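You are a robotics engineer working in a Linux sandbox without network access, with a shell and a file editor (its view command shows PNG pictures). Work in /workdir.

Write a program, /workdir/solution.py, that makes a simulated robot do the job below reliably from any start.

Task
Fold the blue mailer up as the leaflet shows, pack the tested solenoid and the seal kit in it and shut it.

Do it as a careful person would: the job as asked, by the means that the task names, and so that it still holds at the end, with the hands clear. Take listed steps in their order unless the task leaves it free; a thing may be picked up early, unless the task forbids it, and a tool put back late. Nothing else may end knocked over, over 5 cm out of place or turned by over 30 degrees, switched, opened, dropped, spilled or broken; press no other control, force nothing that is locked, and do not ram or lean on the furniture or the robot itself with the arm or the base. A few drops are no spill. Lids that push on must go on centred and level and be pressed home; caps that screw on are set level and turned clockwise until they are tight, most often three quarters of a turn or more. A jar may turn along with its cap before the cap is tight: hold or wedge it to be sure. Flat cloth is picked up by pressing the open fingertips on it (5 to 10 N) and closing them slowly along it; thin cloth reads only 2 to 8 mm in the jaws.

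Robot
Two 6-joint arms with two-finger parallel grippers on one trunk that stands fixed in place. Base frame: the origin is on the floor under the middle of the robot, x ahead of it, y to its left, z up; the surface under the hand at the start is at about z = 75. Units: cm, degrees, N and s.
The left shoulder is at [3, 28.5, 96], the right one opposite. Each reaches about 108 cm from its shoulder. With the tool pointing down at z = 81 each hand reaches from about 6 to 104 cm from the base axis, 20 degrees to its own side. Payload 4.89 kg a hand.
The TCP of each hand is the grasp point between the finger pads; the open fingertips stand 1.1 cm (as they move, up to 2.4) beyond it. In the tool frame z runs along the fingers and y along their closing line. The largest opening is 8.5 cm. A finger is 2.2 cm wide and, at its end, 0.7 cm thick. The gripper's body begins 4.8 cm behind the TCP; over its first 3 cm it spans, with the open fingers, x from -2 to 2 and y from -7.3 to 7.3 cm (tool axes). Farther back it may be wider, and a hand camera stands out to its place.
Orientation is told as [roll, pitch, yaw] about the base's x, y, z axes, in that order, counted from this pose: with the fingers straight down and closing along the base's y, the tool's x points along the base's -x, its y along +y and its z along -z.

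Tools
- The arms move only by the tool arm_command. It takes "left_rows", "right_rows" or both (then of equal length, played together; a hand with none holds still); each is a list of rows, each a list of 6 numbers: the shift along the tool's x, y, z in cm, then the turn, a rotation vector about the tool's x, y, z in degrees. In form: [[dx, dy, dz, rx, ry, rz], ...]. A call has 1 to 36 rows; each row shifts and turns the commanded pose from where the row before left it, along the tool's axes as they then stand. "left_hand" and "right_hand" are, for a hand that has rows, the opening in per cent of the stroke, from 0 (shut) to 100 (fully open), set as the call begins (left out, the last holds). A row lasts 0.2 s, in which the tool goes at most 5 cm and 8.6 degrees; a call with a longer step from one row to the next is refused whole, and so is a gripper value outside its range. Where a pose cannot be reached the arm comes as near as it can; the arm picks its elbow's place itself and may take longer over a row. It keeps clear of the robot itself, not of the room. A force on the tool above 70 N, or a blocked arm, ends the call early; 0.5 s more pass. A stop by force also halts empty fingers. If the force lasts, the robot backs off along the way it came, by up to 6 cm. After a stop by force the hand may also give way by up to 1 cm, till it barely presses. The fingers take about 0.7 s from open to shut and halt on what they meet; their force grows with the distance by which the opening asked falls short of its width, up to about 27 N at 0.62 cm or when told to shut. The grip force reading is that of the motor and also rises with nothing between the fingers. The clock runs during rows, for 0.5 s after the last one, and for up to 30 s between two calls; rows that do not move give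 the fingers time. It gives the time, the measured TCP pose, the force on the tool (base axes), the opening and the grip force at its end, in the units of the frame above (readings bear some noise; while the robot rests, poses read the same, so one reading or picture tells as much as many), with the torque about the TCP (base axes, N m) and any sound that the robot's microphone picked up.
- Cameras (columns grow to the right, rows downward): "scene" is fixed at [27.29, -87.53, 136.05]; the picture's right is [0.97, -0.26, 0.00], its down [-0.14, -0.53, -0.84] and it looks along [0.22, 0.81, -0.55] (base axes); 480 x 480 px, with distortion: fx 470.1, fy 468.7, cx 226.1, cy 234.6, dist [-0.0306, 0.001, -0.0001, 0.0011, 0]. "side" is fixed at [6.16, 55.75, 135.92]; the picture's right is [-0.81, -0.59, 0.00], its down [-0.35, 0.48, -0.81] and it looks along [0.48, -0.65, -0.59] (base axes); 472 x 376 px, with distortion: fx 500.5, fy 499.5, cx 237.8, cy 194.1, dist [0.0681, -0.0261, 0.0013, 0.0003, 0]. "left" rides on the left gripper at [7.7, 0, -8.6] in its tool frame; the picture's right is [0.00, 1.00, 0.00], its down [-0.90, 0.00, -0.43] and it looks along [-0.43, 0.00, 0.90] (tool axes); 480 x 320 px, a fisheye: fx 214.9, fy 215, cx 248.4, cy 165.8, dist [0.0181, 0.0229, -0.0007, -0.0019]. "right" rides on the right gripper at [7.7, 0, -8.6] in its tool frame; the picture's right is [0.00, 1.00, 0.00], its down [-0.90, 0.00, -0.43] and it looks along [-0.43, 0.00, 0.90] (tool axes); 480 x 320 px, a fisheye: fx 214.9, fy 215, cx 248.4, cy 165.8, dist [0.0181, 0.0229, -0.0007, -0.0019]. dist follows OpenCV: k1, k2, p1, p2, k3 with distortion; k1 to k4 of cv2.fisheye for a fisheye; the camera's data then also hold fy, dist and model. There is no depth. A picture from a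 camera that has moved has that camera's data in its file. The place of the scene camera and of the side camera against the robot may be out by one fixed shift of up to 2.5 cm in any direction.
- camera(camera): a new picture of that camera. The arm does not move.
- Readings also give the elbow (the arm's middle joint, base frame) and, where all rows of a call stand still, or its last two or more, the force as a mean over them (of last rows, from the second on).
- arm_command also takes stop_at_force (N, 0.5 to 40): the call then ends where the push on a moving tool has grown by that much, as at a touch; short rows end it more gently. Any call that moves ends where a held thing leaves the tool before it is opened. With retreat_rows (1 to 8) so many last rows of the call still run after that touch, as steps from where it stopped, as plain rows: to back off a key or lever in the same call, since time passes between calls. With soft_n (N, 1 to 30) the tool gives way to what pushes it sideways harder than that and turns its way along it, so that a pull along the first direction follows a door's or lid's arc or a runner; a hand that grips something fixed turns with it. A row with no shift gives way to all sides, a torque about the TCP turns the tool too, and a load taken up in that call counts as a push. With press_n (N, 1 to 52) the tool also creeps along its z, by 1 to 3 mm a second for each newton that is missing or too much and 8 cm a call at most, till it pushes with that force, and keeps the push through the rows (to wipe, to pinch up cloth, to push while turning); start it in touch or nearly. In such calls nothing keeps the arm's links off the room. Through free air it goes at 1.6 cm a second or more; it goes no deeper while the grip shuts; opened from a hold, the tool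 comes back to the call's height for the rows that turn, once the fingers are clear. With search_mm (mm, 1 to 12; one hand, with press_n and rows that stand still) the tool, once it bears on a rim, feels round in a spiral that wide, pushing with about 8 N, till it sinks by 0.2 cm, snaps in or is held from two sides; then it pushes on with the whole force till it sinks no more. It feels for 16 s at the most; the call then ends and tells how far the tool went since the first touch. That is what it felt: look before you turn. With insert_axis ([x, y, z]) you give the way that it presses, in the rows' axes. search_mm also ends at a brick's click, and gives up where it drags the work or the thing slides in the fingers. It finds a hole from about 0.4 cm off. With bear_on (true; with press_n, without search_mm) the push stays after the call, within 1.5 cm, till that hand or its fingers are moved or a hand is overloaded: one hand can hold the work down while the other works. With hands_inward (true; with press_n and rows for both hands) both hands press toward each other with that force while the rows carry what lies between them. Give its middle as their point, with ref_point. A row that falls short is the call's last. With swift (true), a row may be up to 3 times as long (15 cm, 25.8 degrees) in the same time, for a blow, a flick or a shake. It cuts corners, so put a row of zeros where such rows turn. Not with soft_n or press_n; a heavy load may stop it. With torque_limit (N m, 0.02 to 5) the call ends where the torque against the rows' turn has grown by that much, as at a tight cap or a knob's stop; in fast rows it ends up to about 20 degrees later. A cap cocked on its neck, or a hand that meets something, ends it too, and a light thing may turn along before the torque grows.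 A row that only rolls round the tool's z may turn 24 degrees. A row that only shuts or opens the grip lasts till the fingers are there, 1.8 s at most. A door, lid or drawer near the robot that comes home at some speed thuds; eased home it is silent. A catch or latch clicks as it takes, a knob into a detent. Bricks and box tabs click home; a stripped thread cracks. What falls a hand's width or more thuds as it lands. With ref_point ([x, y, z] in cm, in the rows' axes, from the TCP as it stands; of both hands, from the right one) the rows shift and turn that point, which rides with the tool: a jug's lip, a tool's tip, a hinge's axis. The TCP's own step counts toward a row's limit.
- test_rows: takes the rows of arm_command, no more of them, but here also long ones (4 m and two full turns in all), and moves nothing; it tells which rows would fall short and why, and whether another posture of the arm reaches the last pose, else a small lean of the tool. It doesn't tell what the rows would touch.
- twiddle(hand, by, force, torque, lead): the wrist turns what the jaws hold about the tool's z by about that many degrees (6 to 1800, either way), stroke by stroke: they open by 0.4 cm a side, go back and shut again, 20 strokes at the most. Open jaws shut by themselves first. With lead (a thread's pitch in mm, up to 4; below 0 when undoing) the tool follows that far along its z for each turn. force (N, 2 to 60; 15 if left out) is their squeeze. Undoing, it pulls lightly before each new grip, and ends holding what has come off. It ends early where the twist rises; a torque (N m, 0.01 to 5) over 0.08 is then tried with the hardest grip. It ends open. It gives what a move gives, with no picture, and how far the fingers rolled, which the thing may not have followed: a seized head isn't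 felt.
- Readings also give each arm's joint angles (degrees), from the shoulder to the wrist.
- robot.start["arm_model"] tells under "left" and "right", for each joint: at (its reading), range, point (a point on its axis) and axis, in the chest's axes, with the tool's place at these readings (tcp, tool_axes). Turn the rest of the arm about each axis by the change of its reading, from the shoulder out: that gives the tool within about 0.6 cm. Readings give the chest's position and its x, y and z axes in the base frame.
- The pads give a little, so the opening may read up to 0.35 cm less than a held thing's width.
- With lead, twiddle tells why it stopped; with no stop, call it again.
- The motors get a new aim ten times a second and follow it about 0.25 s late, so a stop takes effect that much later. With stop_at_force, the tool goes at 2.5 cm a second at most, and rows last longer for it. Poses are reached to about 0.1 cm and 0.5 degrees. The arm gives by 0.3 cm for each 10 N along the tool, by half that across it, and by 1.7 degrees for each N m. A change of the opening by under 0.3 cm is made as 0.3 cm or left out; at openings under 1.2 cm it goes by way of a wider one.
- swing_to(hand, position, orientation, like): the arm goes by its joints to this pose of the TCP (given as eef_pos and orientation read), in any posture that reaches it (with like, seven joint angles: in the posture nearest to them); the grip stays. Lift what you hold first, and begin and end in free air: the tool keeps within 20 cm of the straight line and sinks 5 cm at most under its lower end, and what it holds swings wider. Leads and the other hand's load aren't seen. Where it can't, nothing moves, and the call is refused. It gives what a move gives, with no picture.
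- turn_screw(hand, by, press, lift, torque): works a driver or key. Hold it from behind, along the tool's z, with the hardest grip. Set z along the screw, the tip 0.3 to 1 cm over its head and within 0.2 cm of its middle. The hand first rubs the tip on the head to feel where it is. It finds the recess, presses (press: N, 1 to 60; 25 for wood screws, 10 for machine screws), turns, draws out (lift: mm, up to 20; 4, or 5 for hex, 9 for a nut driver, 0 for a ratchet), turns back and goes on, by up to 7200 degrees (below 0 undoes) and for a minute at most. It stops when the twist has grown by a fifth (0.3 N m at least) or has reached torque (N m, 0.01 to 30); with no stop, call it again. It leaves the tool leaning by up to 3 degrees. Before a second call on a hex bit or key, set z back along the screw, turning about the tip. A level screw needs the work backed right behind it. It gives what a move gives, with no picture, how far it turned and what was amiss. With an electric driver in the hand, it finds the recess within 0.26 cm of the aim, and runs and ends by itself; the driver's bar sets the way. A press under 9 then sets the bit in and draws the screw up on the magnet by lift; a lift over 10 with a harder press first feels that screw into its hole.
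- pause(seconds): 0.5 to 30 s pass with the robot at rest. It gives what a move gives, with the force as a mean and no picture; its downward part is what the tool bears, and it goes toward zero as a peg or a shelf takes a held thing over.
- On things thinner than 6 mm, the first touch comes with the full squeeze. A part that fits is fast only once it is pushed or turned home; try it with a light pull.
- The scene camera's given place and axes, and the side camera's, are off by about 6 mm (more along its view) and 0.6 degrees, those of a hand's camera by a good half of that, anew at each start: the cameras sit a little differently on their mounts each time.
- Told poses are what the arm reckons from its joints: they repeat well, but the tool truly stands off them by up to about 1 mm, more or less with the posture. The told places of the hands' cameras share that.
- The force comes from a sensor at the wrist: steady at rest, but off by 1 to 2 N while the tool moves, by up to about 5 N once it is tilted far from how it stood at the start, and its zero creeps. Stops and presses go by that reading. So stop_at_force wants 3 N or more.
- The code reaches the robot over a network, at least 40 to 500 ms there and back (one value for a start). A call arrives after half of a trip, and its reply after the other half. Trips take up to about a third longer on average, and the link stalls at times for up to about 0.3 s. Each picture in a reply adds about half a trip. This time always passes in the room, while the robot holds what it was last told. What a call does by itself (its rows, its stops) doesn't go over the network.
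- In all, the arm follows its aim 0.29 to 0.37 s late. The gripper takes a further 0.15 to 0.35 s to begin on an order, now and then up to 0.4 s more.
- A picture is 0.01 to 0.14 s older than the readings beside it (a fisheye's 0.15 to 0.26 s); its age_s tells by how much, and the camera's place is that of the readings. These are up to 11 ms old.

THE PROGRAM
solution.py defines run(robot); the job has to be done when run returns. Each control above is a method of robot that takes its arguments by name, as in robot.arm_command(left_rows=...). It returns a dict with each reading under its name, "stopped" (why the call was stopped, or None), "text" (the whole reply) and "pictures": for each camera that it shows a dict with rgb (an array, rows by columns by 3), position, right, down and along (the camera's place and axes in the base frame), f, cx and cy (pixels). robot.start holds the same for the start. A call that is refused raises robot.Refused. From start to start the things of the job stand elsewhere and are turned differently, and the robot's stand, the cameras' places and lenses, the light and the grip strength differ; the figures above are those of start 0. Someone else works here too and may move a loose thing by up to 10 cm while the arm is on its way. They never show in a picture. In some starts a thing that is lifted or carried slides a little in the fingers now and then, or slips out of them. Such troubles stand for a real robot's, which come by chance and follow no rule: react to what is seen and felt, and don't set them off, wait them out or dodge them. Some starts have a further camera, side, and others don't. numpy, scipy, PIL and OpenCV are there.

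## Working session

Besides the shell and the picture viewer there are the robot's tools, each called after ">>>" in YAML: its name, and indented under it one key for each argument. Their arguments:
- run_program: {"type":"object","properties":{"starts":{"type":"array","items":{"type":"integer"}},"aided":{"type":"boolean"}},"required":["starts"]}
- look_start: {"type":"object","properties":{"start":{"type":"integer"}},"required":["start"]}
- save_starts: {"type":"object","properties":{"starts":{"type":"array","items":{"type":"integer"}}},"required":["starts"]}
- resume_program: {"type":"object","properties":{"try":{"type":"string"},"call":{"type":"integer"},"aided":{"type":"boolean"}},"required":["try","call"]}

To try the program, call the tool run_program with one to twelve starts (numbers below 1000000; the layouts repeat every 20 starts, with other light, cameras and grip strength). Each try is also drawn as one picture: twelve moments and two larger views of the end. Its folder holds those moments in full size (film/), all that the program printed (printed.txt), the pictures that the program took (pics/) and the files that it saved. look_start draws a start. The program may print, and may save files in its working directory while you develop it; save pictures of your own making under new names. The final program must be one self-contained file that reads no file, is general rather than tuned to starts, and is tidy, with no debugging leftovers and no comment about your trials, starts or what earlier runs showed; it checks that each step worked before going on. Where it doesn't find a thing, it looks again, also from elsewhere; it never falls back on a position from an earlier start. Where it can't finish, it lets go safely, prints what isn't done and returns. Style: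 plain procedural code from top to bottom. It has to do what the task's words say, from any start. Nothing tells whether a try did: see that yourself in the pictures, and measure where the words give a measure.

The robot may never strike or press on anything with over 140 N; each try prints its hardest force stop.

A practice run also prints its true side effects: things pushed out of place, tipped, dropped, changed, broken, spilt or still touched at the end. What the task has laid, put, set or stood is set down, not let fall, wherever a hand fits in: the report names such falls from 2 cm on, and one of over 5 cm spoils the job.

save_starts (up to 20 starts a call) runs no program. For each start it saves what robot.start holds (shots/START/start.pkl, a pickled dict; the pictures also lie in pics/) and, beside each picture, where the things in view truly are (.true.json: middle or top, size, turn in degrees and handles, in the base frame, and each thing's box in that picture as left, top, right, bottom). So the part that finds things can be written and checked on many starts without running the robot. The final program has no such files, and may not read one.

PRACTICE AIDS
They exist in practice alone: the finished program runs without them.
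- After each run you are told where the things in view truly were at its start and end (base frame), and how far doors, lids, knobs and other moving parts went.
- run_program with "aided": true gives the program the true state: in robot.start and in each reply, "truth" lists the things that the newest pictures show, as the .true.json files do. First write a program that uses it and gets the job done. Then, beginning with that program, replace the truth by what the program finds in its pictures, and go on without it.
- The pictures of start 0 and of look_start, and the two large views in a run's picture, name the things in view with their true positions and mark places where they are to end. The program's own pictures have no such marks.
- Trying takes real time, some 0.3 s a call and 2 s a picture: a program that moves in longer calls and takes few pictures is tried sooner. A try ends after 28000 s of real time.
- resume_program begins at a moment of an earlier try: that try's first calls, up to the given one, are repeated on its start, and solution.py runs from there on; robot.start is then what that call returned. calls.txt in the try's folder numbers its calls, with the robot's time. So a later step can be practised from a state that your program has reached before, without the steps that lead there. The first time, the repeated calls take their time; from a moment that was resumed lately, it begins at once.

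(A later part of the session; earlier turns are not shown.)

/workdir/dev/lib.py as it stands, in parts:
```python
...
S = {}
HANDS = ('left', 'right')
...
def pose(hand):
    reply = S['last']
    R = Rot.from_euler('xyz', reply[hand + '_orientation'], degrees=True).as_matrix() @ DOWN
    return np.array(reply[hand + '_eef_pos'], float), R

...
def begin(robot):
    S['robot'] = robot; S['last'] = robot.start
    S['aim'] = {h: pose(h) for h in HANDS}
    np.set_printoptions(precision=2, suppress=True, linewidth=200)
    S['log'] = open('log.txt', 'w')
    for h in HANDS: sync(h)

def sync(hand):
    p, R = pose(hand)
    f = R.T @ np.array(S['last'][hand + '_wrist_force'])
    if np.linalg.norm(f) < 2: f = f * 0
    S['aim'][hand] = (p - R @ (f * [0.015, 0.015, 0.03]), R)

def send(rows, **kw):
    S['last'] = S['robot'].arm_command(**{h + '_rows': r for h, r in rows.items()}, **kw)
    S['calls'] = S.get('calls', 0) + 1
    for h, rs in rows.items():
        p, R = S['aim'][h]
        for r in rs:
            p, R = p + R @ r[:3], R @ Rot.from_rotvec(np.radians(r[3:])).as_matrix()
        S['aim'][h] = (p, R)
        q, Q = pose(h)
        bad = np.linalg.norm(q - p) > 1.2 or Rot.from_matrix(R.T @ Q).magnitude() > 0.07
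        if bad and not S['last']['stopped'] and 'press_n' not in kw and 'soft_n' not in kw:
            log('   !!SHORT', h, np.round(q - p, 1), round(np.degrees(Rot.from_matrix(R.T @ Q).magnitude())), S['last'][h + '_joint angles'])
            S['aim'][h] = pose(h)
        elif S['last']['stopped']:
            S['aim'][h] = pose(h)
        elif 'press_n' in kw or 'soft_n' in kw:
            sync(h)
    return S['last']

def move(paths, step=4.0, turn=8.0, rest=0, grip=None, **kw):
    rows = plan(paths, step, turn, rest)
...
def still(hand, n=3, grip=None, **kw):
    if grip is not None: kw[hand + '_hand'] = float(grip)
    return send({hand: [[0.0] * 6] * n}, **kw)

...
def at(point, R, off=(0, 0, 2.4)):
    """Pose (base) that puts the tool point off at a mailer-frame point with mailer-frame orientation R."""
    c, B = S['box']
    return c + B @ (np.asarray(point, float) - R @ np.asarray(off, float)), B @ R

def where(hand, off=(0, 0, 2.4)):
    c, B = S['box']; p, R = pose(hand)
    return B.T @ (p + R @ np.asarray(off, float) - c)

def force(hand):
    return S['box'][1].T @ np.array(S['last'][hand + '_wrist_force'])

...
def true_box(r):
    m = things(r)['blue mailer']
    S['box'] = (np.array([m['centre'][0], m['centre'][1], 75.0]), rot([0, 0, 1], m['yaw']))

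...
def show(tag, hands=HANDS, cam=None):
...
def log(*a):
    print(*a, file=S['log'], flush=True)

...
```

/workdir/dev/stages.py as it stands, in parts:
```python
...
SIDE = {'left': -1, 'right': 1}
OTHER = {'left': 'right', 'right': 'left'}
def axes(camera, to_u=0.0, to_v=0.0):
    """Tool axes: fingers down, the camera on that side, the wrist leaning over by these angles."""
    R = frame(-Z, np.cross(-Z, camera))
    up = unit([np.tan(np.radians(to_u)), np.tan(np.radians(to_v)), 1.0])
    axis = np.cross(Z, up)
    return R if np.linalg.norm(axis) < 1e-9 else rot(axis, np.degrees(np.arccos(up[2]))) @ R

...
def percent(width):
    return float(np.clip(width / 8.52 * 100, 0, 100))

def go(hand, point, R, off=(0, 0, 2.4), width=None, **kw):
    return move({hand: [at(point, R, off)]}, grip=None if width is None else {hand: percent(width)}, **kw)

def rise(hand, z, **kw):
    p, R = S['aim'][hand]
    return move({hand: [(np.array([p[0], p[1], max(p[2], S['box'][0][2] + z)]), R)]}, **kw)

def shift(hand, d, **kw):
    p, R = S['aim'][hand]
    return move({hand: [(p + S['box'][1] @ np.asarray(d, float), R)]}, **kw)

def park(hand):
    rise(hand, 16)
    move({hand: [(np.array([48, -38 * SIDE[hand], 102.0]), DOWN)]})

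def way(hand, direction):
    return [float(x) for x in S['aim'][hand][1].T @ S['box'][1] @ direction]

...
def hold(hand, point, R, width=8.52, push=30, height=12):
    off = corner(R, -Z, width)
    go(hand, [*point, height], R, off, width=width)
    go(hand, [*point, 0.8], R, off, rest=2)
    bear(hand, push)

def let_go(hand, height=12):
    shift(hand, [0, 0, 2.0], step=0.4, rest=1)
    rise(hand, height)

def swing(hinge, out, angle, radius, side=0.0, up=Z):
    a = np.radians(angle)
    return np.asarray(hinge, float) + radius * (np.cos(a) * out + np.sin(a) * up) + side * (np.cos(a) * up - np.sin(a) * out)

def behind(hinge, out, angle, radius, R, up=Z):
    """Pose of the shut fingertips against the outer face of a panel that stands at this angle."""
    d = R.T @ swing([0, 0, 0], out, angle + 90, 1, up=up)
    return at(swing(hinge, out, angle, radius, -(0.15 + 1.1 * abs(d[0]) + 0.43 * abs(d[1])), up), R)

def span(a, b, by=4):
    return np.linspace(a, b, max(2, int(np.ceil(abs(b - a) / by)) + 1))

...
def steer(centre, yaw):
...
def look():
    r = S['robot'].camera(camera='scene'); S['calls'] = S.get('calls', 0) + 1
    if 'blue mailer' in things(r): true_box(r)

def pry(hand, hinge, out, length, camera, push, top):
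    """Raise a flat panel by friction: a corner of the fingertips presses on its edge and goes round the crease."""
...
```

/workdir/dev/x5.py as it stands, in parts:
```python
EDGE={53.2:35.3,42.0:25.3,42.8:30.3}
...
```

```bash
cd /workdir; cat dev/tools.py; cat dev/show.py; cat dev/last.sh; ls runs | tail -5; ls runs/023_start14; ls start0 start0/pics
```

```text
import json, glob, pickle, numpy as np, cv2
def loadpic(path):
    d=json.load(open(path[:-4]+'.json'))
    for k in ('position','right','down','along','dist'): d[k]=np.array(d[k],float)
    d['rgb']=cv2.imread(path)[:,:,::-1].copy()
    return d
def project(pic,P):
    P=np.asarray(P,float); sh=P.shape[:-1]; P=P.reshape(-1,3)-pic['position']
    x,y,z=P@pic['right'],P@pic['down'],P@pic['along']
    k=pic['dist']
    if pic['model']=='fisheye':
        r=np.hypot(x,y)+1e-9; th=np.arctan2(r,z); t2=th*th
        td=th*(1+t2*(k[0]+t2*(k[1]+t2*(k[2]+t2*k[3]))))
        u,v=td*x/r,td*y/r
    else:
        z=np.maximum(z,1e-3); a,b=x/z,y/z; r2=a*a+b*b; g=1+r2*(k[0]+r2*(k[1]+r2*k[4]))
        u=a*g+2*k[2]*a*b+k[3]*(r2+2*a*a); v=b*g+k[2]*(r2+2*b*b)+2*k[3]*a*b
    return np.stack([pic['f']*u+pic['cx'],pic['fy']*v+pic['cy']],-1).reshape(*sh,2)
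def rays(pic,uv):
    uv=np.asarray(uv,float).reshape(-1,1,2)
    K=np.array([[pic['f'],0,pic['cx']],[0,pic['fy'],pic['cy']],[0,0,1]])
    n=(cv2.fisheye.undistortPoints(uv,K,pic['dist']) if pic['model']=='fisheye' else cv2.undistortPoints(uv,K,pic['dist'])).reshape(-1,2)
    d=n[:,:1]*pic['right']+n[:,1:]*pic['down']+pic['along']
    return d/np.linalg.norm(d,axis=1,keepdims=True)
def onplane(pic,uv,z):
    d=rays(pic,uv); return pic['position']+d*((z-pic['position'][2])/d[:,2:])
def truth(i):
    T={}
    for f in glob.glob(f'/workdir/shots/{i}/pics/*.true.json'):
        for t in json.load(open(f))['things']: T[t['name']]=t
    return T
def start(i): return pickle.load(open(f'/workdir/shots/{i}/start.pkl','rb'))
def ortho(pic,x0,x1,y0,y1,res,z=75):
    X,Y=np.meshgrid(np.arange(x1,x0,-res),np.arange(y1,y0,-res),indexing='ij')
    uv=project(pic,np.stack([X,Y,X*0+z],-1)).astype(np.float32)
    return cv2.remap(pic['rgb'],uv[...,0],uv[...,1],cv2.INTER_CUBIC)
def tile(ims,n,w=None,h=None):
    if w: ims=[cv2.resize(i,(w,h),interpolation=cv2.INTER_AREA if i.shape[1]>w else cv2.INTER_CUBIC) for i in ims]
    ims=list(ims)
    while len(ims)%n: ims.append(ims[0]*0)
    return np.vstack([np.hstack(ims[i:i+n]) for i in range(0,len(ims),n)])
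def save(p,im): cv2.imwrite(p,np.ascontiguousarray(im[:,:,::-1]))
import sys; sys.path.insert(0,'/workdir/dev')
from tools import *
import os,argparse
ap=argparse.ArgumentParser(); ap.add_argument('files',nargs='*'); ap.add_argument('-n',type=int,default=3); ap.add_argument('-s',type=float,default=1.0); ap.add_argument('-o',default='/workdir/v/a.png'); ap.add_argument('-c',default=None)
a=ap.parse_args()
ims=[]
for f in a.files:
    im=cv2.imread(f)
    if 'left.png' in f or 'right.png' in f: im=im[::-1,::-1]
    if a.c:
        x0,y0,x1,y1=map(int,a.c.split(',')); im=im[y0:y1,x0:x1]
    im=cv2.resize(im,None,fx=a.s,fy=a.s,interpolation=cv2.INTER_CUBIC if a.s>1 else cv2.INTER_AREA)
    cv2.putText(im,os.path.basename(f)[:-4],(3,14),0,.5,(0,255,255),1); ims.append(im)
H=max(i.shape[0] for i in ims); W=max(i.shape[1] for i in ims)
ims=[cv2.copyMakeBorder(i,0,H-i.shape[0],0,W-i.shape[1],0) for i in ims]
cv2.imwrite(a.o,tile(ims,min(a.n,len(ims))))
#!/bin/bash
ls -d /workdir/runs/* | tail -${1:-1} | head -1
019_start14
020_start14
021_start14
022_start14
023_start14
calls.txt
film
film.png
log.txt
pics
printed.txt
s001_pried_scene.png
s002_astride_left.png
s003_free_scene.png
solution.py
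start0:
pics

start0/pics:
000_left.json
000_left.png
000_right.json
000_right.png
000_scene.json
000_scene.png
000_side.json
000_side.png
```

View /workdir/runs/023_start14/film.png

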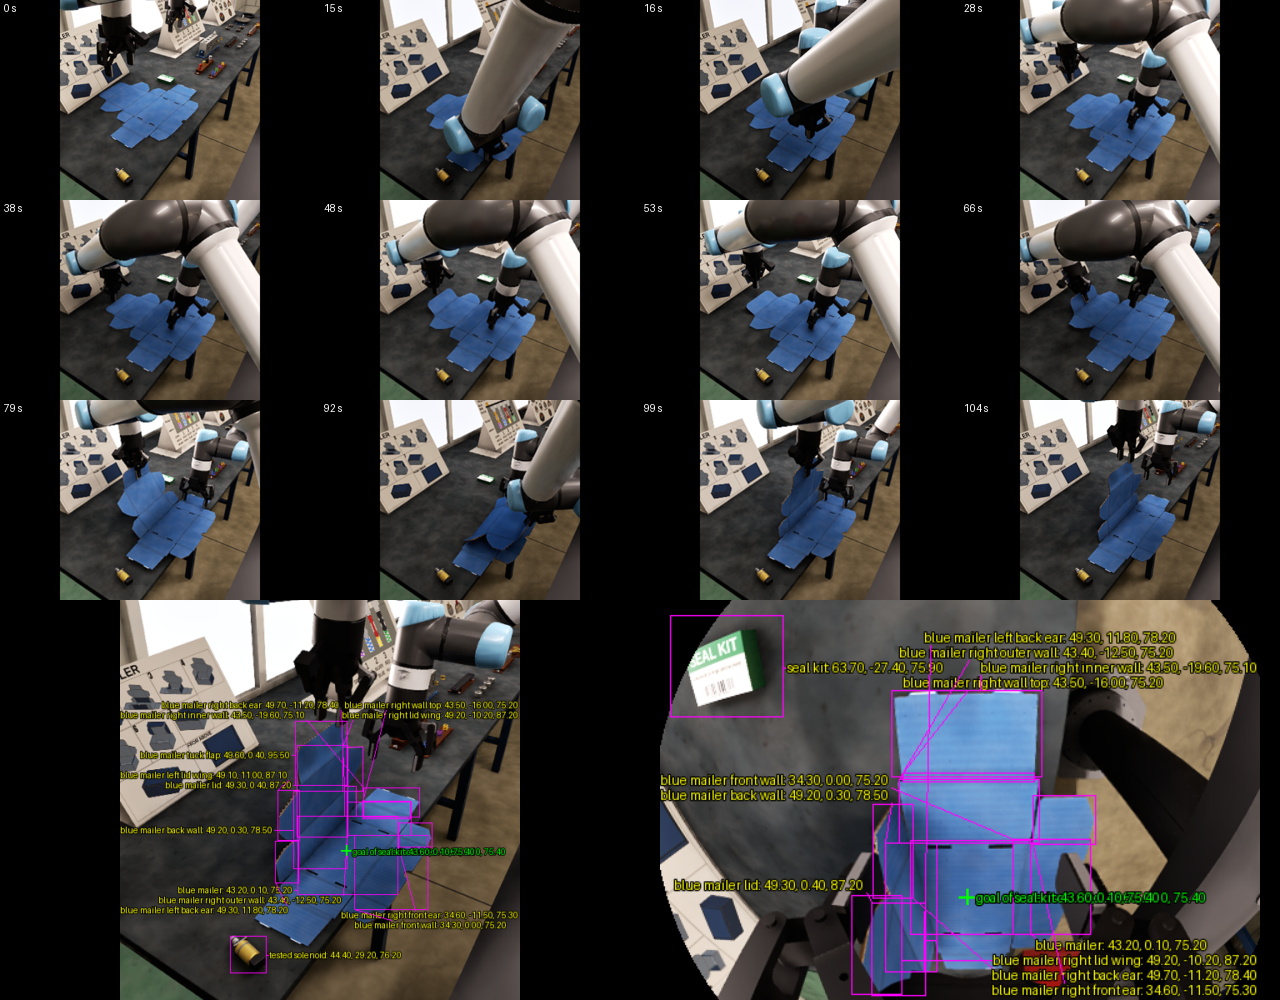

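View /workdir/start0/pics/000_scene.png

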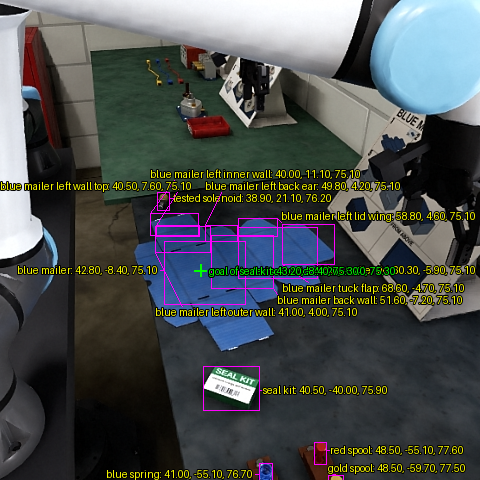

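```bash
cd /workdir; cat runs/023_start14/log.txt; cat runs/023_start14/printed.txt; cat shots/14/pics/*scene.true.json | python3 -c "
import json,sys
d=json.load(sys.stdin)
for k in d:
    if k!='things': print(k,d[k])
for t in d['things']: print(t)
"; ls v
```

```text
#5 cornered | l [-15.31  -6.35   0.  ] F[-2.4 -1.3 -0.5] w0.0 | r [15.32  6.33  0.03] F[2.5 1.8 0.1] w0.0  ||   box [53.2, -4.6, 75.2] -94
#6 steered | l [-15.35  -6.36  -0.02] F[-2.8 -0.7  0.3] w0.0 | r [15.27  6.32  0.09] F[4.  2.3 1. ] w0.0  ||   box [43.4, 0.0, 75.2] -90
#12 hold | l [-15.76  -6.78  10.03] F[0.  0.  0.1] w0.0 | r [ 1.94  0.33 -0.84] F[ 5.7 -4.1 31.1] w8.55  ||   box [43.4, 0.0, 75.1] -90
#17 edge | l [ 0.01 30.13  0.04] F[-0.1  1.4  0.3] w0.0 STOP stopped in row 12 (left hand): the force on the tool changed by as muc  ||   box [43.4, 0.0, 75.1] -90
#18 pressed | l [-0.08 30.06  0.24] F[-0.7 15.4 -0.1] w0.0  ||   box [43.4, 0.1, 75.1] -90
#19 a2 | l [-0.08 29.98  1.19] F[-2.4 17.2  0.2] w0.0  || LID=3 TF=3  box [43.4, 0.1, 75.1] -90
#20 a11 | l [-0.09 29.82  2.35] F[-0.5 18.3  2.2] w0.0  || LID=6 TF=7  box [43.3, 0.1, 75.1] -90
#21 a23 | l [-0.13 29.56  3.31] F[-1.8 17.5  2.4] w0.0  || LID=6 TF=14  box [43.3, 0.1, 75.1] -90
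#22 a32 | l [-0.1  28.41  4.08] F[-2.1 14.4  8.6] w0.0  || TF=44  box [43.3, 0.1, 75.1] -90
#23 a44 | l [-0.1  27.51  4.87] F[-3.2 12.6 12. ] w0.0  || TF=55  box [43.3, 0.1, 75.1] -90
#25 pried | l [-0.   28.02  7.26] F[ 0.1 -0.1 -0.1] w0.0  || TF=25  box [43.3, 0.1, 75.1] -90
#28 astride | l [ 0.12 25.92  1.92] F[ 0.1  0.1 -0.3] w6.01  || TF=25  box [43.3, 0.1, 75.1] -90
#30 in | l [ 0.09 23.58  1.95] F[-0.8  4.4  0.7] w6.03  || TF=41  box [43.3, 0.1, 75.1] -90
#31 gripped | l [ 0.08 23.24  1.89] F[ 0.9 -2.3 -0.1] w0.29  || LID=5 TF=63  box [43.3, 0.1, 75.1] -90
#37 hold | l [ 0.07 23.4   1.94] F[0.5 1.3 0.7] w0.29 | r [16.56 -0.06 -0.86] F[-0.9 -3.9 25. ] w8.55  || LID=5 TF=63  box [43.5, 0.0, 75.2] -90
#38 bw20 | l [ 0.11 22.14  7.88] F[ 2.8 -1.6 -2.2] w0.29 | r [16.56 -0.06 -0.86] F[-0.9 -3.6 24.6] w8.55  || BW=15 LID=11 RIW=4 ROW=-6 RWT=3 TF=49  box [43.5, 0.0, 75.9] -90
#39 bw50 | l [ 0.07 16.76 15.48] F[ 2.2  0.3 -3. ] w0.29 | r [16.55 -0.05 -0.86] F[-1.2 -3.9 25. ] w8.55  || BW=44 LID=10 RIW=6 ROW=-10 RWT=4 TF=28  box [43.5, -0.1, 76.3] -90
#40 bw90 | l [ 0.15  5.39 19.8 ] F[ 2.   1.8 -3.1] w0.29 | r [16.54 -0.05 -0.87] F[-0.8 -3.7 25.3] w8.55  || BW=87 LID=6 RIW=8 ROW=-14 RWT=6  box [43.4, -0.1, 76.7] -90
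#41 bw120 | l [ 0.15 -3.5  17.57] F[ 3.1  4.7 -3.7] w0.31 | r [16.51 -0.06 -0.86] F[-2.2 -4.3 25.6] w8.55  || BW=117 LID=6 RIW=10 RLW=-15 ROW=-17 RWT=6 TF=-23  box [43.3, -0.2, 76.9] -89 tilt 1
#42 bw145 | l [ 0.18 -9.15 12.66] F[ 5.3  9.4 -3.2] w0.36 | r [16.49 -0.17 -0.89] F[-3.2 -6.1 25.5] w8.61  || BW=138 LID=8 RBE=-4 RIW=8 RLW=-5 ROW=-14 RWT=5 TF=-40  box [42.7, 0.0, 76.5] -87 tilt 1
#43 bw160 | l [  0.3  -11.32   8.8 ] F[ 6.3 10.5  0.7] w0.39 | r [16.5  -0.22 -0.93] F[-3.2 -6.6 25. ] w8.63  || BW=142 LID=18 RBE=-12 RIW=3 RLW=-5 ROW=-7 RWT=2 TF=-51  box [42.1, 0.3, 75.4] -86 tilt 2
#44 bw170 | l [  0.43 -12.14   5.96] F[10.1 11.7  2.7] w0.39 | r [16.5  -0.23 -0.93] F[-3.5 -6.7 24.8] w8.63  || BW=146 LID=28 RBE=-20 RIW=3 RLW=-5 ROW=-7 RWT=2 TF=-63  box [42.1, 0.3, 75.4] -86 tilt 2
#45 bw130 | l [ 0.09 -6.17 15.88] F[ 3.1  2.8 -3.6] w0.36 | r [16.54 -0.19 -0.93] F[-2.1 -5.6 24.2] w8.63  || BW=121 LID=10 RBE=-7 RIW=7 RLW=6 ROW=-12 RWT=5 TF=-30  box [42.4, 0.1, 76.4] -87 tilt 1
#46 bw92 | l [ 0.02  4.71 19.79] F[ 0.3 -0.6 -3. ] w0.31 | r [16.58 -0.12 -0.96] F[-1.9 -3.1 25.3] w8.68  || BW=86 LBE=-7 LID=10 RBE=-7 RIW=8 RLW=7 ROW=-14 RWT=6 TF=-3  box [43.2, -0.1, 76.7] -89
#48 free | l [ 0.    4.85 25.67] F[-0.1 -0.3  0. ] w2.99 | r [16.58 -0.13 -0.96] F[-1.8 -3.3 25.4] w8.68  || BW=83 LBE=-7 LID=11 RBE=-7 RLW=7 ROW=-2 TF=-16  box [43.2, 0.1, 75.2] -89
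time_s 0.0
{'name': 'blue mailer', 'centre': [53.2, -4.6, 75.1], 'size': [18.6, 11.3, 0.3], 'yaw': -94.0, 'tilt': 0, 'foot_top_z': [75.0, 75.3], 'box': [177, 230, 295, 308]}
{'name': 'tested solenoid', 'centre': [44.4, 29.2, 76.2], 'size': [2.4, 6.6, 2.4], 'yaw': -102.0, 'tilt': 0, 'foot_top_z': [75.0, 77.4], 'box': [132, 403, 175, 447]}
{'name': 'blue mailer inside', 'top': [53.6, -4.6, 75.3], 'size': [14.2, 8.6], 'yaw': -94.0}
{'name': 'seal kit', 'centre': [63.7, -27.4, 75.9], 'size': [7.5, 4.8, 1.8], 'yaw': 180.0, 'tilt': 0, 'foot_top_z': [75.0, 76.8], 'box': [233, 178, 276, 205]}
{'name': 'red spool', 'centre': [53.5, -45.1, 77.6], 'size': [1.3, 1.3, 4.5], 'yaw': -90.0, 'tilt': 0, 'foot_top_z': [75.4, 79.9], 'box': [333, 152, 340, 167]}
{'name': 'gold spool', 'centre': [53.5, -49.7, 77.5], 'size': [1.4, 1.4, 4.3], 'yaw': -90.0, 'tilt': 0, 'foot_top_z': [75.4, 79.7], 'box': [341, 146, 349, 159]}
{'name': 'blue mailer left inner wall', 'centre': [54.5, 15.1, 75.1], 'handles': [[54.6, 17.5, 75.1]], 'moves': 'turns', 'axis': [1.0, -0.06, 0.0], 'pivot': [54.3, 11.9, 75.1], 'now': 0.0, 'shut_open': [90.0, 0.0], 'box': [121, 303, 201, 358]}
{'name': 'black spool', 'centre': [53.5, -54.3, 77.4], 'size': [1.6, 1.6, 4.1], 'yaw': -90.0, 'tilt': 0, 'foot_top_z': [75.4, 79.5], 'box': [350, 139, 357, 153]}
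{'name': 'blue mailer left wall top', 'centre': [54.3, 11.5, 75.1], 'moves': 'turns', 'axis': [1.0, -0.06, 0.0], 'pivot': [54.2, 11.2, 75.1], 'now': 0.0, 'shut_open': [90.0, 0.0], 'box': [149, 301, 204, 333]}
{'name': 'blue mailer left outer wall', 'centre': [54.0, 8.0, 75.1], 'moves': 'turns', 'axis': [1.0, -0.06, 0.0], 'pivot': [53.8, 4.7, 75.1], 'now': -0.0, 'shut_open': [90.0, 0.0], 'box': [149, 280, 232, 332]}
{'name': 'blue spring', 'centre': [46.0, -45.1, 76.7], 'size': [1.7, 1.7, 2.6], 'yaw': -90.0, 'tilt': 0, 'foot_top_z': [75.4, 78.0], 'box': [363, 169, 373, 181]}
{'name': 'blue mailer left front ear', 'centre': [45.2, 7.4, 75.1], 'handles': [[45.7, 9.3, 75.1]], 'moves': 'turns', 'axis': [1.0, -0.06, 0.0], 'pivot': [44.9, 4.9, 75.1], 'now': -0.0, 'shut_open': [90.0, 0.0], 'box': [216, 307, 266, 339]}
{'name': 'blue mailer right inner wall', 'centre': [52.0, -24.3, 75.1], 'handles': [[51.8, -26.7, 75.1]], 'moves': 'turns', 'axis': [-1.0, 0.06, 0.0], 'pivot': [52.2, -21.1, 75.1], 'now': 0.0, 'shut_open': [90.0, 0.0], 'box': [266, 202, 328, 233]}
{'name': 'blue mailer left back ear', 'centre': [62.7, 6.3, 75.1], 'handles': [[62.5, 8.3, 75.1]], 'moves': 'turns', 'axis': [1.0, -0.06, 0.0], 'pivot': [62.8, 3.8, 75.1], 'now': 0.0, 'shut_open': [90.0, 0.0], 'box': [136, 265, 176, 295]}
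{'name': 'silver spool', 'centre': [53.5, -58.9, 77.3], 'size': [1.8, 1.8, 3.9], 'yaw': -90.0, 'tilt': 0, 'foot_top_z': [75.4, 79.3], 'box': [356, 133, 365, 145]}
{'name': 'green spring', 'centre': [46.0, -49.7, 76.6], 'size': [1.5, 1.5, 2.4], 'yaw': -90.0, 'tilt': 0, 'foot_top_z': [75.4, 77.8], 'box': [372, 162, 380, 172]}
a.png
b.png
lefts.png
scenes.png
side0.png
```

```bash
cd /workdir; ls runs/023_start14/film; python3 dev/show.py -n 3 -s 1.3 -c 120,20,440,400 $(ls runs/023_start14/film/* | sed -n '9p;10p;11p')
```

```text
00_0s.png
01_15s.png
02_16s.png
03_28s.png
04_38s.png
05_48s.png
06_53s.png
07_66s.png
08_79s.png
09_92s.png
10_99s.png
11_104s.png
```

View /workdir/v/a.png

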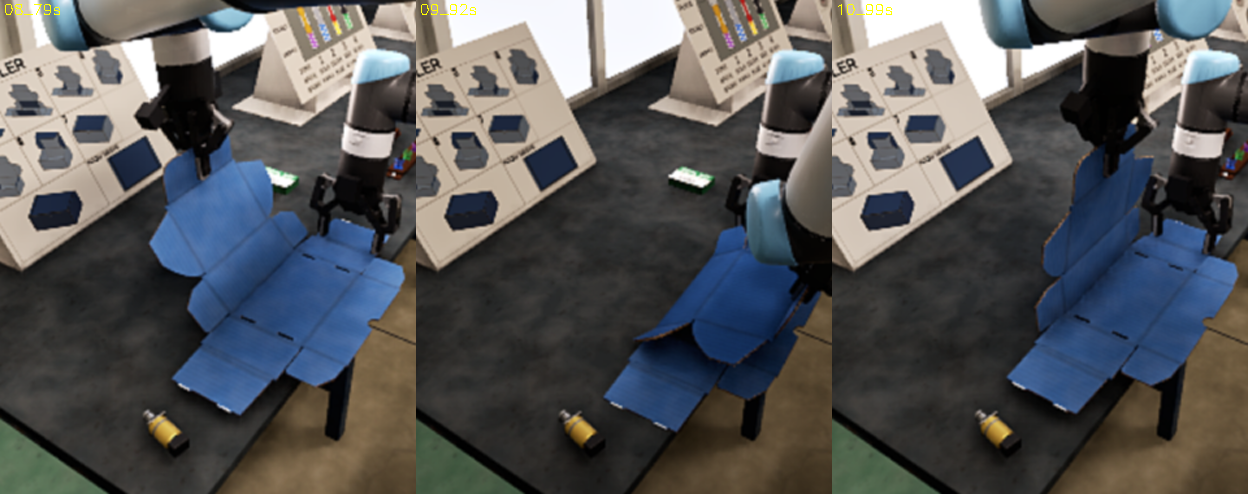

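```bash
cd /workdir; python3 - <<'E'
import re
s=open('dev/lib.py').read()
s=s.replace("""        elif 'press_n' in kw or 'soft_n' in kw:
            sync(h)
""","""        elif 'press_n' in kw or 'soft_n' in kw:
            sync(h)
        elif not any(rs[-1]) and np.linalg.norm(S['last'][h + '_wrist_force']) < 2:
            S['aim'][h] = pose(h)
""")
s=s.replace("""        s += f" | {h[0]} {np.round(where(h), 2)} F{np.round(force(h), 1)} w{r[h + '_grip_width']}\"""",
"""        s += f" | {h[0]} " + ','.join('%.1f' % x for x in where(h)) + ' F' + ','.join('%.0f' % x for x in force(h)) + (f" w{r[h + '_grip_width']}" if r[h + '_grip_width'] > 0.05 else '')""")
s=s.replace("""s += f" STOP {r['stopped'][:70]}\"""","""s += ' STOP ' + ('touch' if 'changed by as' in r['stopped'] else r['stopped'][:110])""")
open('dev/lib.py','w').write(s)
s=open('dev/stages.py').read()
s=s[:s.index('def pry(')]
s+='''def pry(hand, hinge, out, length, camera, push, top):
    """Raise a flat panel by friction: a corner of the fingertips presses on its edge and goes round the crease."""
    R = axes(camera); hinge = np.array([*hinge, 0.0])
    off = np.array([1.1 * np.sign(camera @ -out), 0, 2.4])
    spot = hinge + out * (length + 0.8)
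    go(hand, spot + Z * 10, R, off, width=0)
    go(hand, spot + Z * 0.6, R, off, rest=1)
    shift(hand, [0, 0, -1.2], step=0.1, stop_at_force=4)
    floor = where(hand)[2]
    go(hand, spot + Z * (floor + 0.05), R, off, rest=2)
    shift(hand, -out * 1.8, step=0.1, stop_at_force=4); show('edge', [hand])
    hinge = where(hand, off) - out * length
    still(hand, 8, press_n=push, insert_axis=way(hand, -out))
    for _ in range(12):
        arm = where(hand, off) - hinge
        angle = np.degrees(np.arctan2(arm[2], arm @ out))
        radial = swing([0, 0, 0], out, angle + 5, 1)
        if angle > top - 4 or force(hand) @ radial < 3: break
        shift(hand, swing([0, 0, 0], out, angle + 95, length * 0.175), step=0.12, press_n=push, insert_axis=way(hand, -radial))
        show('a%.0f' % angle, [hand])
    return angle > top - 4

def back_wall(hand='left'):
    other = OTHER[hand]; s = SIDE[hand]
    hold(other, (-2 * s, -1), axes(-V, 0, -10), push=32)
    pry(hand, (0, 23.11), V, 5.84, -V, 17, 60)
    shift(hand, V * 1.0 + Z * 0.5, step=0.3); rise(hand, 10, rest=1)
    R = axes(s * U, 0, 20); crease = np.array([0, 23.11, 0.15])
    grab = swing(crease, V, 70, 2.3)
    go(hand, grab + [0, 2.5, 8], R, width=6)
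    go(hand, grab + [0, 2.5, 0], R, rest=1)
    go(hand, grab, R, step=0.3, rest=1)
    still(hand, 2, grip=0); show('gripped', [hand])
    shift(hand, -Z * 2.5, step=0.1, stop_at_force=5); show('seated', [hand])
    off = R.T @ (crease - where(hand, (0, 0, 0))); log('off', off)
    let_go(other); hold(other, (-21.5 * s, 0), axes(-s * U, -15 * s, 0), push=25)
    def lid_at(a):
        flap = np.interp(a, [0, 70, 168], [70, 90, 110])
        return at(swing([0, 5.65, 0.15], V, a, 17.35), axes(s * U, 0, 90 - flap), off)
    a0 = 0
    for a in (50, 90, 145, 165, 174, 79, 88):
        move({hand: [lid_at(x) for x in span(a0, a)]}, rest=2); show('bw%d' % a); a0 = a
    still(hand, 3, grip=percent(3)); rise(hand, 28, rest=1); let_go(other); show('free', cam='scene')
    park(hand)

def push_back(distance):
    spot = lambda h, out, z, d=0: at([SIDE[h] * (15.25 + out), -6.3 - out + d, z], axes(SIDE[h] * U))
    move({h: [spot(h, 1.0, 10)] for h in HANDS}, grip={h: 0 for h in HANDS})
    move({h: [spot(h, 1.0, 0.6)] for h in HANDS}, rest=1)
    floor = {}
    for h in HANDS:
        shift(h, [0, 0, -1.2], step=0.1, stop_at_force=4)
        floor[h] = where(h)[2] + 0.05
    move({h: [spot(h, 1.0, floor[h]), spot(h, 0, floor[h])] for h in HANDS}, step=0.4, rest=1)
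    move({h: [spot(h, 0, floor[h], distance)] for h in HANDS}, step=1, rest=2); show('pushed')
    move({h: [spot(h, 0.5, floor[h] + 0.1, distance), spot(h, 0.5, 10, distance)] for h in HANDS}, rest=1)

def front_wall(hand='left'):
    other = OTHER[hand]; s = SIDE[hand]
    hold(other, (-1.5 * s, 2.5), axes(-V, -30 * s, -8), width=0, push=35); show('hold')
    pry(hand, (2.5 * s, -5.65), -V, 6.45, -V, 19, 60)
    hinge = np.array([5 * s, -5.65, 0.15]); R = axes(-V, 20 * s, 0)
    shift(hand, -V * 0.8, step=0.3); show('off')
    go(hand, [2.5 * s, -12.6, 3.2], axes(-V), step=0.6); show('low')
    go(hand, [2.5 * s, -8.5, 4.6], axes(-V), step=0.6); show('up')
    a0 = 85
    for a in (120, 160, 174, 80):
        move({hand: [behind(hinge, -V, x, 5.0, R) for x in span(a0, a)]}, step=1, rest=1); show('fw%d' % a); a0 = a
    shift(hand, -V * 1.5); rise(hand, 12, rest=1); let_go(other); show('free', cam='scene')

def ears(hand):
    s = SIDE[hand]
    for e in (-1, 1):
        hinge = np.array([9 * s, 5.65 * e, 1.2])
        def finger(a, radius=4.0):
            return behind(hinge, s * U, a, radius, axes(-V, 45 * s, e * np.interp(a, [0, 170], [12, -18])), up=-e * V)
        p, R = finger(-25, 4.3)
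        outside = p + S['box'][1] @ (s * U * 5 + Z * 5)
        move({hand: [(outside + Z * 6, R), (outside, R), (p, R)]}, grip={hand: 0}, rest=1); show('at', [hand])
        a0 = -25
        for a in (90, 150, 174, 70):
            move({hand: [finger(x) for x in span(a0, a, 8)]}, step=1, rest=1); show('ear%d' % a, [hand]); a0 = a
        shift(hand, s * U * 9 + Z * 8, rest=1); show('free', [hand])

def hold_base(hand):
    s = SIDE[hand]
    hold(hand, (5.5 * s, -0.8), axes(s * U, 10 * s, 0), width=0, push=32); show('hold')
'''
open('dev/stages.py','w').write(s)
open('dev/x5.py','w').write('''EDGE={53.2:35.3,42.0:25.3,42.8:30.3}
def run(robot):
    begin(robot); true_box(robot.start)
    edge=EDGE[S['box'][0][0]]
    steer((edge+2.5+5.65,0),-90); look()
    back_wall(); look()
    push_back(50-S['box'][0][0]); look()
    front_wall(); park('right'); look()
    hold_base('left'); ears('right'); show('end',cam='scene')
''')
E
cat > dev/b.sh <<'E'
#!/bin/bash
cd /workdir; cat dev/lib.py dev/stages.py dev/${1:-x5}.py > solution.py; python3 -m py_compile solution.py
E
chmod +x dev/b.sh; dev/b.sh
```

```text
(no output)
```

>>> run_program:
  starts: [14]
  aided: true

```text
start 14: the program ran to its end; ended at 224 s after 102 calls; force stops 1, the hardest at 70 N; side effects: post box is still touched; picture: runs/024_start14/film.png
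truly, at the start (base frame, cm): blue mailer middle [53.2, -4.6, 75.1], turned -94.0 degrees; tested solenoid middle [44.4, 29.2, 76.2], turned -102.0 degrees; blue mailer inside top [53.6, -4.6, 75.3], turned -94.0 degrees; seal kit middle [63.7, -27.4, 75.9], turned 180.0 degrees; red spool middle [53.5, -45.1, 77.6], turned -90.0 degrees; gold spool middle [53.5, -49.7, 77.5], turned -90.0 degrees; blue mailer left inner wall middle [54.5, 15.1, 75.1], turned to 0.0 degrees (shut 90.0, open 0.0); black spool middle [53.5, -54.3, 77.4], turned -90.0 degrees; blue mailer left wall top middle [54.3, 11.5, 75.1], turned to 0.0 degrees (shut 90.0, open 0.0); blue mailer left outer wall middle [54.0, 8.0, 75.1], turned to -0.0 degrees (shut 90.0, open 0.0); blue spring middle [46.0, -45.1, 76.7], turned -90.0 degrees; blue mailer left front ear middle [45.2, 7.4, 75.1], turned to -0.0 degrees (shut 90.0, open 0.0); blue mailer right inner wall middle [52.0, -24.3, 75.1], turned to 0.0 degrees (shut 90.0, open 0.0); blue mailer left back ear middle [62.7, 6.3, 75.1], turned to 0.0 degrees (shut 90.0, open 0.0); silver spool middle [53.5, -58.9, 77.3], turned -90.0 degrees; green spring middle [46.0, -49.7, 76.6], turned -90.0 degrees
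truly, at the end (base frame, cm): blue mailer middle [50.5, 0.1, 75.1], turned -90.0 degrees; tested solenoid middle [44.4, 29.2, 76.2], turned -102.0 degrees; blue mailer inside top [50.9, 0.1, 75.3], turned -90.0 degrees; seal kit middle [63.7, -27.4, 75.9], turned 180.0 degrees; blue mailer left outer wall middle [50.6, 12.7, 75.2], turned to 0.4 degrees (shut 90.0, open 0.0); blue mailer back wall middle [57.3, 0.1, 78.2], turned to 69.3 degrees (shut 90.0, open 0.0); blue mailer front wall middle [41.7, 0.2, 75.2], turned to 0.2 degrees (shut 90.0, open 0.0); blue mailer left back ear middle [57.7, 11.6, 77.9], turned to -7.4 degrees (shut 90.0, open 0.0); blue mailer left front ear middle [41.8, 11.7, 75.2], turned to 0.5 degrees (shut 90.0, open 0.0); blue mailer left wall top middle [50.6, 16.3, 75.2], turned to 0.2 degrees (shut 90.0, open 0.0); blue mailer right inner wall middle [50.4, -19.6, 75.2], turned to 0.1 degrees (shut 90.0, open 0.0); blue mailer right lid wing middle [58.7, -10.5, 86.7], turned to -0.0 degrees (shut 90.0, open 0.0); blue mailer right wall top middle [50.4, -16.1, 75.2], turned to -0.3 degrees (shut 90.0, open 0.0); blue mailer lid middle [58.8, 0.1, 86.7], turned to 17.8 degrees (shut 90.0, open 0.0); blue mailer left lid wing middle [58.8, 10.7, 86.7], turned to 0.0 degrees (shut 90.0, open 0.0); blue mailer right back ear middle [54.9, -9.1, 78.9], turned to 84.6 degrees (shut 90.0, open 0.0)
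truly, parts that move: blue mailer left inner wall turns from 90 (shut) to 0 (open) degrees: 0 at the start, 0 to 0 on the way, 0 at the end; blue mailer left wall top turns from 90 (shut) to 0 (open) degrees: 0 at the start, 0 to 0.3 on the way, 0.2 at the end; blue mailer left outer wall turns from 90 (shut) to 0 (open) degrees: -0 at the start, -0 to 0.5 on the way, 0.4 at the end; blue mailer left front ear turns from 90 (shut) to 0 (open) degrees: -0 at the start, -0 to 0.5 on the way, 0.5 at the end; blue mailer right inner wall turns from 90 (shut) to 0 (open) degrees: 0 at the start, 0 to 0.4 on the way, 0.1 at the end; blue mailer left back ear turns from 90 (shut) to 0 (open) degrees: 0 at the start, -7.5 to 0.1 on the way, -7.4 at the end; blue mailer right back ear turns from 90 (shut) to 0 (open) degrees: 0 at the start, -20.7 to 162 on the way, 84.6 at the end; blue mailer right wall top turns from 90 (shut) to 0 (open) degrees: 0 at the start, -0.3 to 0.1 on the way, -0.3 at the end
```

```bash
cd /workdir; cat $(dev/last.sh)/log.txt
```

```text
#5 cornered | l -15.3,-6.4,0.0 F-3,-1,-0 | r 15.3,6.4,0.0 F2,2,-0  ||   box [53.2, -4.6, 75.2] -94
#6 steered | l -15.3,-6.4,-0.0 F-3,-0,-0 | r 15.3,6.3,0.0 F4,2,0  ||   box [43.4, 0.0, 75.2] -90
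#17 edge | l -0.0,30.1,0.0 F-0,2,0 STOP touch  ||   box [43.4, 0.0, 75.1] -90
#19 a2 | l -0.1,30.0,1.2 F-2,17,0  || LID=4  box [43.4, 0.0, 75.1] -90
#20 a12 | l -0.1,29.9,2.3 F-2,17,2  || LID=6 TF=6  box [43.4, 0.0, 75.1] -90
#21 a22 | l -0.1,29.6,3.4 F-1,18,2  || LID=7 TF=14  box [43.3, 0.0, 75.1] -90
#22 a32 | l -0.2,28.5,4.1 F-2,14,8  || TF=44  box [43.3, 0.0, 75.1] -90
#23 a44 | l -0.1,27.6,4.8 F-3,13,12  || TF=55  box [43.3, 0.0, 75.1] -90
#24 a55 | l -0.1,26.6,5.4 F-4,9,13  || TF=66  box [43.3, 0.0, 75.1] -90
#30 gripped | l 0.0,23.6,2.2 F0,-4,0 w0.31  || LID=3 TF=66  box [43.4, 0.0, 75.1] -90
#31 seated | l -0.0,23.6,1.6 F-1,-1,2 w0.29 STOP touch  || TF=69  box [43.4, 0.0, 75.1] -90
off [ 0.   -0.05  3.97]
#38 bw50 | l -0.1,17.2,15.0 F-1,1,-1 w0.29 | r 20.1,-0.0,-0.7 F-1,-5,24 w8.55  || BW=42 LID=12 TF=30  box [43.5, 0.0, 75.2] -90
#39 bw90 | l -0.0,5.7,19.2 F-3,1,4 w0.29 | r 20.1,-0.0,-0.8 F-3,-4,26 w8.55  || BW=84 LID=9 TF=2  box [43.5, 0.0, 75.2] -90
#40 bw145 | l -0.1,-8.9,11.8 F-4,-0,4 w0.29 | r 20.1,-0.0,-0.8 F-3,-3,26 w8.55  || BW=137 LID=12 RBE=-3 TF=-43  box [43.5, 0.0, 75.2] -90
#41 bw165 | l 0.1,-11.3,6.3 F0,7,3 w0.31 | r 20.1,-0.0,-0.8 F-1,-5,24 w8.61  || BW=143 LID=34 RBE=-12 TF=-65  box [43.1, 0.0, 75.2] -89
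#42 bw174 | l 0.2,-11.7,3.7 F2,9,5 w0.31 | r 20.1,-0.0,-0.8 F-1,-6,24 w8.61  || BW=146 LID=42 RBE=-21 TF=-76  box [42.9, 0.1, 75.2] -88
#43 bw79 | l -0.0,8.9,18.7 F-2,-1,-1 w0.29 | r 20.1,0.0,-0.8 F-2,-3,26 w8.61  || BW=66 LBE=-8 LID=20 RBE=-8 TF=5  box [43.4, 0.0, 75.2] -90
#44 bw88 | l 0.0,6.1,19.1 F-2,-0,0 w0.31 | r 20.1,0.0,-0.8 F-2,-3,26 w8.61  || BW=75 LBE=-8 LID=20 RBE=-8 TF=-2  box [43.4, 0.0, 75.3] -90
#48 free | l 0.1,6.2,25.6 F-0,0,1 w2.99 | r 20.2,-0.1,9.7 F-0,-1,-0 w8.53  || BW=75 LID=19 RBE=-8 TF=-10  box [43.4, 0.0, 75.2] -90
#58 pushed | l -15.3,0.3,0.2 F-2,-0,2 | r 15.3,0.3,0.1 F2,0,0  || LBE=-8 RBE=-8  box [50.0, 0.0, 75.2] -90
#64 hold | l -15.8,-6.8,10.1 F-1,-0,-1 | r 1.2,3.6,0.5 F4,-6,35  || BW=71 LBE=-7 LID=18 RBE=-7  box [50.0, 0.1, 75.1] -90
#69 edge | l -2.5,-13.2,0.1 F-0,0,0 STOP touch  || BW=71 LBE=-7 LID=18 RBE=-7  box [50.0, 0.1, 75.1] -90
#71 off | l -2.6,-13.7,0.0 F-1,0,-0 | r 1.3,3.9,0.6 F-0,-2,6  || BW=72 LBE=-7 LID=18 RBE=-7  box [50.4, 0.0, 75.1] -90
#72 low | l -2.5,-12.7,3.2 F0,0,0 | r 1.3,3.9,0.6 F-0,-2,6  || BW=72 LBE=-7 LID=18 RBE=-7  box [50.4, 0.0, 75.1] -90
#73 up | l -2.5,-8.6,4.5 F-0,-0,0 | r 1.3,3.9,0.6 F-0,-2,6  || BW=72 LBE=-7 LID=18 RBE=-7  box [50.4, 0.0, 75.1] -90
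#74 fw120 | l -5.0,-4.3,5.0 F0,-0,0 | r 1.3,3.9,0.6 F-1,-2,6  || BW=72 LBE=-7 LID=18 RBE=-7  box [50.4, 0.0, 75.1] -90
#75 fw160 | l -4.9,-1.2,2.5 F1,-1,1 | r 1.3,3.9,0.6 F-1,-2,6  || BW=72 LBE=-7 LID=18 RBE=-7  box [50.4, 0.0, 75.1] -90
#76 fw174 | l -5.0,-0.7,1.0 F-0,-0,0 | r 1.3,3.9,0.6 F-1,-2,6  || BW=72 LBE=-7 LID=18 RBE=-7  box [50.4, 0.0, 75.1] -90
#77 fw80 | l -5.1,-7.8,4.8 F-0,0,-0 | r 1.3,3.9,0.6 F-0,-2,6  || BW=72 LBE=-7 LID=18 RBE=-7  box [50.4, 0.0, 75.1] -90
#81 free | l -5.1,-9.3,9.7 F0,-1,0 | r 1.3,3.8,10.8 F-1,-2,1  || BW=72 LBE=-7 LID=18 RBE=-7 TF=-10  box [50.4, 0.0, 75.1] -90
#89 hold | l -4.4,-0.8,0.4 F-3,-8,31 | r 38.3,-2.5,25.5 F-0,1,-0  || BW=72 LBE=-7 LID=18 RBE=-7  box [50.4, 0.0, 75.1] -90
#90 at | r 12.6,-8.6,2.1 F-1,-4,2  || BW=72 LBE=-7 LID=18  box [50.4, 0.0, 75.1] -90
#91 ear90 | r 9.7,-1.6,2.2 F-1,-4,1  || BW=72 LBE=-7 RBE=-7  box [50.5, 0.0, 75.1] -90
#92 ear150 | r 6.4,-2.6,2.2 F-1,-4,1  || BW=72 LBE=-7 RBE=-7  box [50.5, 0.0, 75.1] -90
#93 ear174 | r 5.4,-4.0,2.2 F-2,-4,1  || BW=72 LBE=-7 LID=18 RBE=-7  box [50.5, 0.0, 75.1] -90
#94 ear70 | r 11.4,-2.1,2.1 F-1,-3,2  || BW=72 LBE=-7 RBE=-7  box [50.5, 0.0, 75.1] -90
#95 free | r 20.4,-2.3,10.1 F-2,-3,1  || BW=72 LBE=-7 LID=18  box [50.5, 0.0, 75.1] -90
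#96 at | r 12.7,8.7,2.2 F-1,-4,1  || BW=84 LBE=-7 LID=18 RBE=-5  box [50.5, 0.2, 75.1] -90
#97 ear90 | r 9.9,1.8,2.1 F-1,-3,2  || BW=86 LBE=-7 RBE=84  box [50.5, 0.1, 75.1] -90
#98 ear150 | r 6.5,2.7,2.1 F-0,-4,2  || BW=79 LBE=-7 RBE=140  box [50.5, 0.1, 75.1] -90
#99 ear174 | r 5.5,4.1,2.1 F-0,-5,2  || BW=69 LBE=-7 LID=18 RBE=162  box [50.5, 0.1, 75.1] -90
#100 ear70 | r 11.4,2.3,2.2 F-2,-3,1  || BW=69 LBE=-7 RBE=85  box [50.5, 0.1, 75.1] -90
#101 free | r 20.5,2.2,10.1 F-1,-3,2  || BW=69 LBE=-7 LID=18 RBE=85  box [50.5, 0.1, 75.1] -90
#101 end | l -4.5,-0.7,0.4 F-4,-4,32 | r 20.5,2.2,10.1 F-1,-3,2  || BW=69 LBE=-7 LID=18 RBE=85  box [50.5, 0.1, 75.1] -90
```

```bash
cd /workdir; sed -n '60,74p' $(dev/last.sh)/calls.txt | cut -c1-330
```

```text
60 129.6 s camera
61 132.8 s arm_command
62 134.5 s arm_command
63 136.3 s arm_command
64 138.2 s arm_command
65 141.4 s arm_command
66 142.9 s arm_command
67 145.5 s arm_command
68 146.8 s arm_command
69 149.6 s arm_command
70 150.8 s arm_command
71 152.1 s arm_command
72 154.0 s arm_command
73 156.3 s arm_command
74 159.8 s arm_command
```

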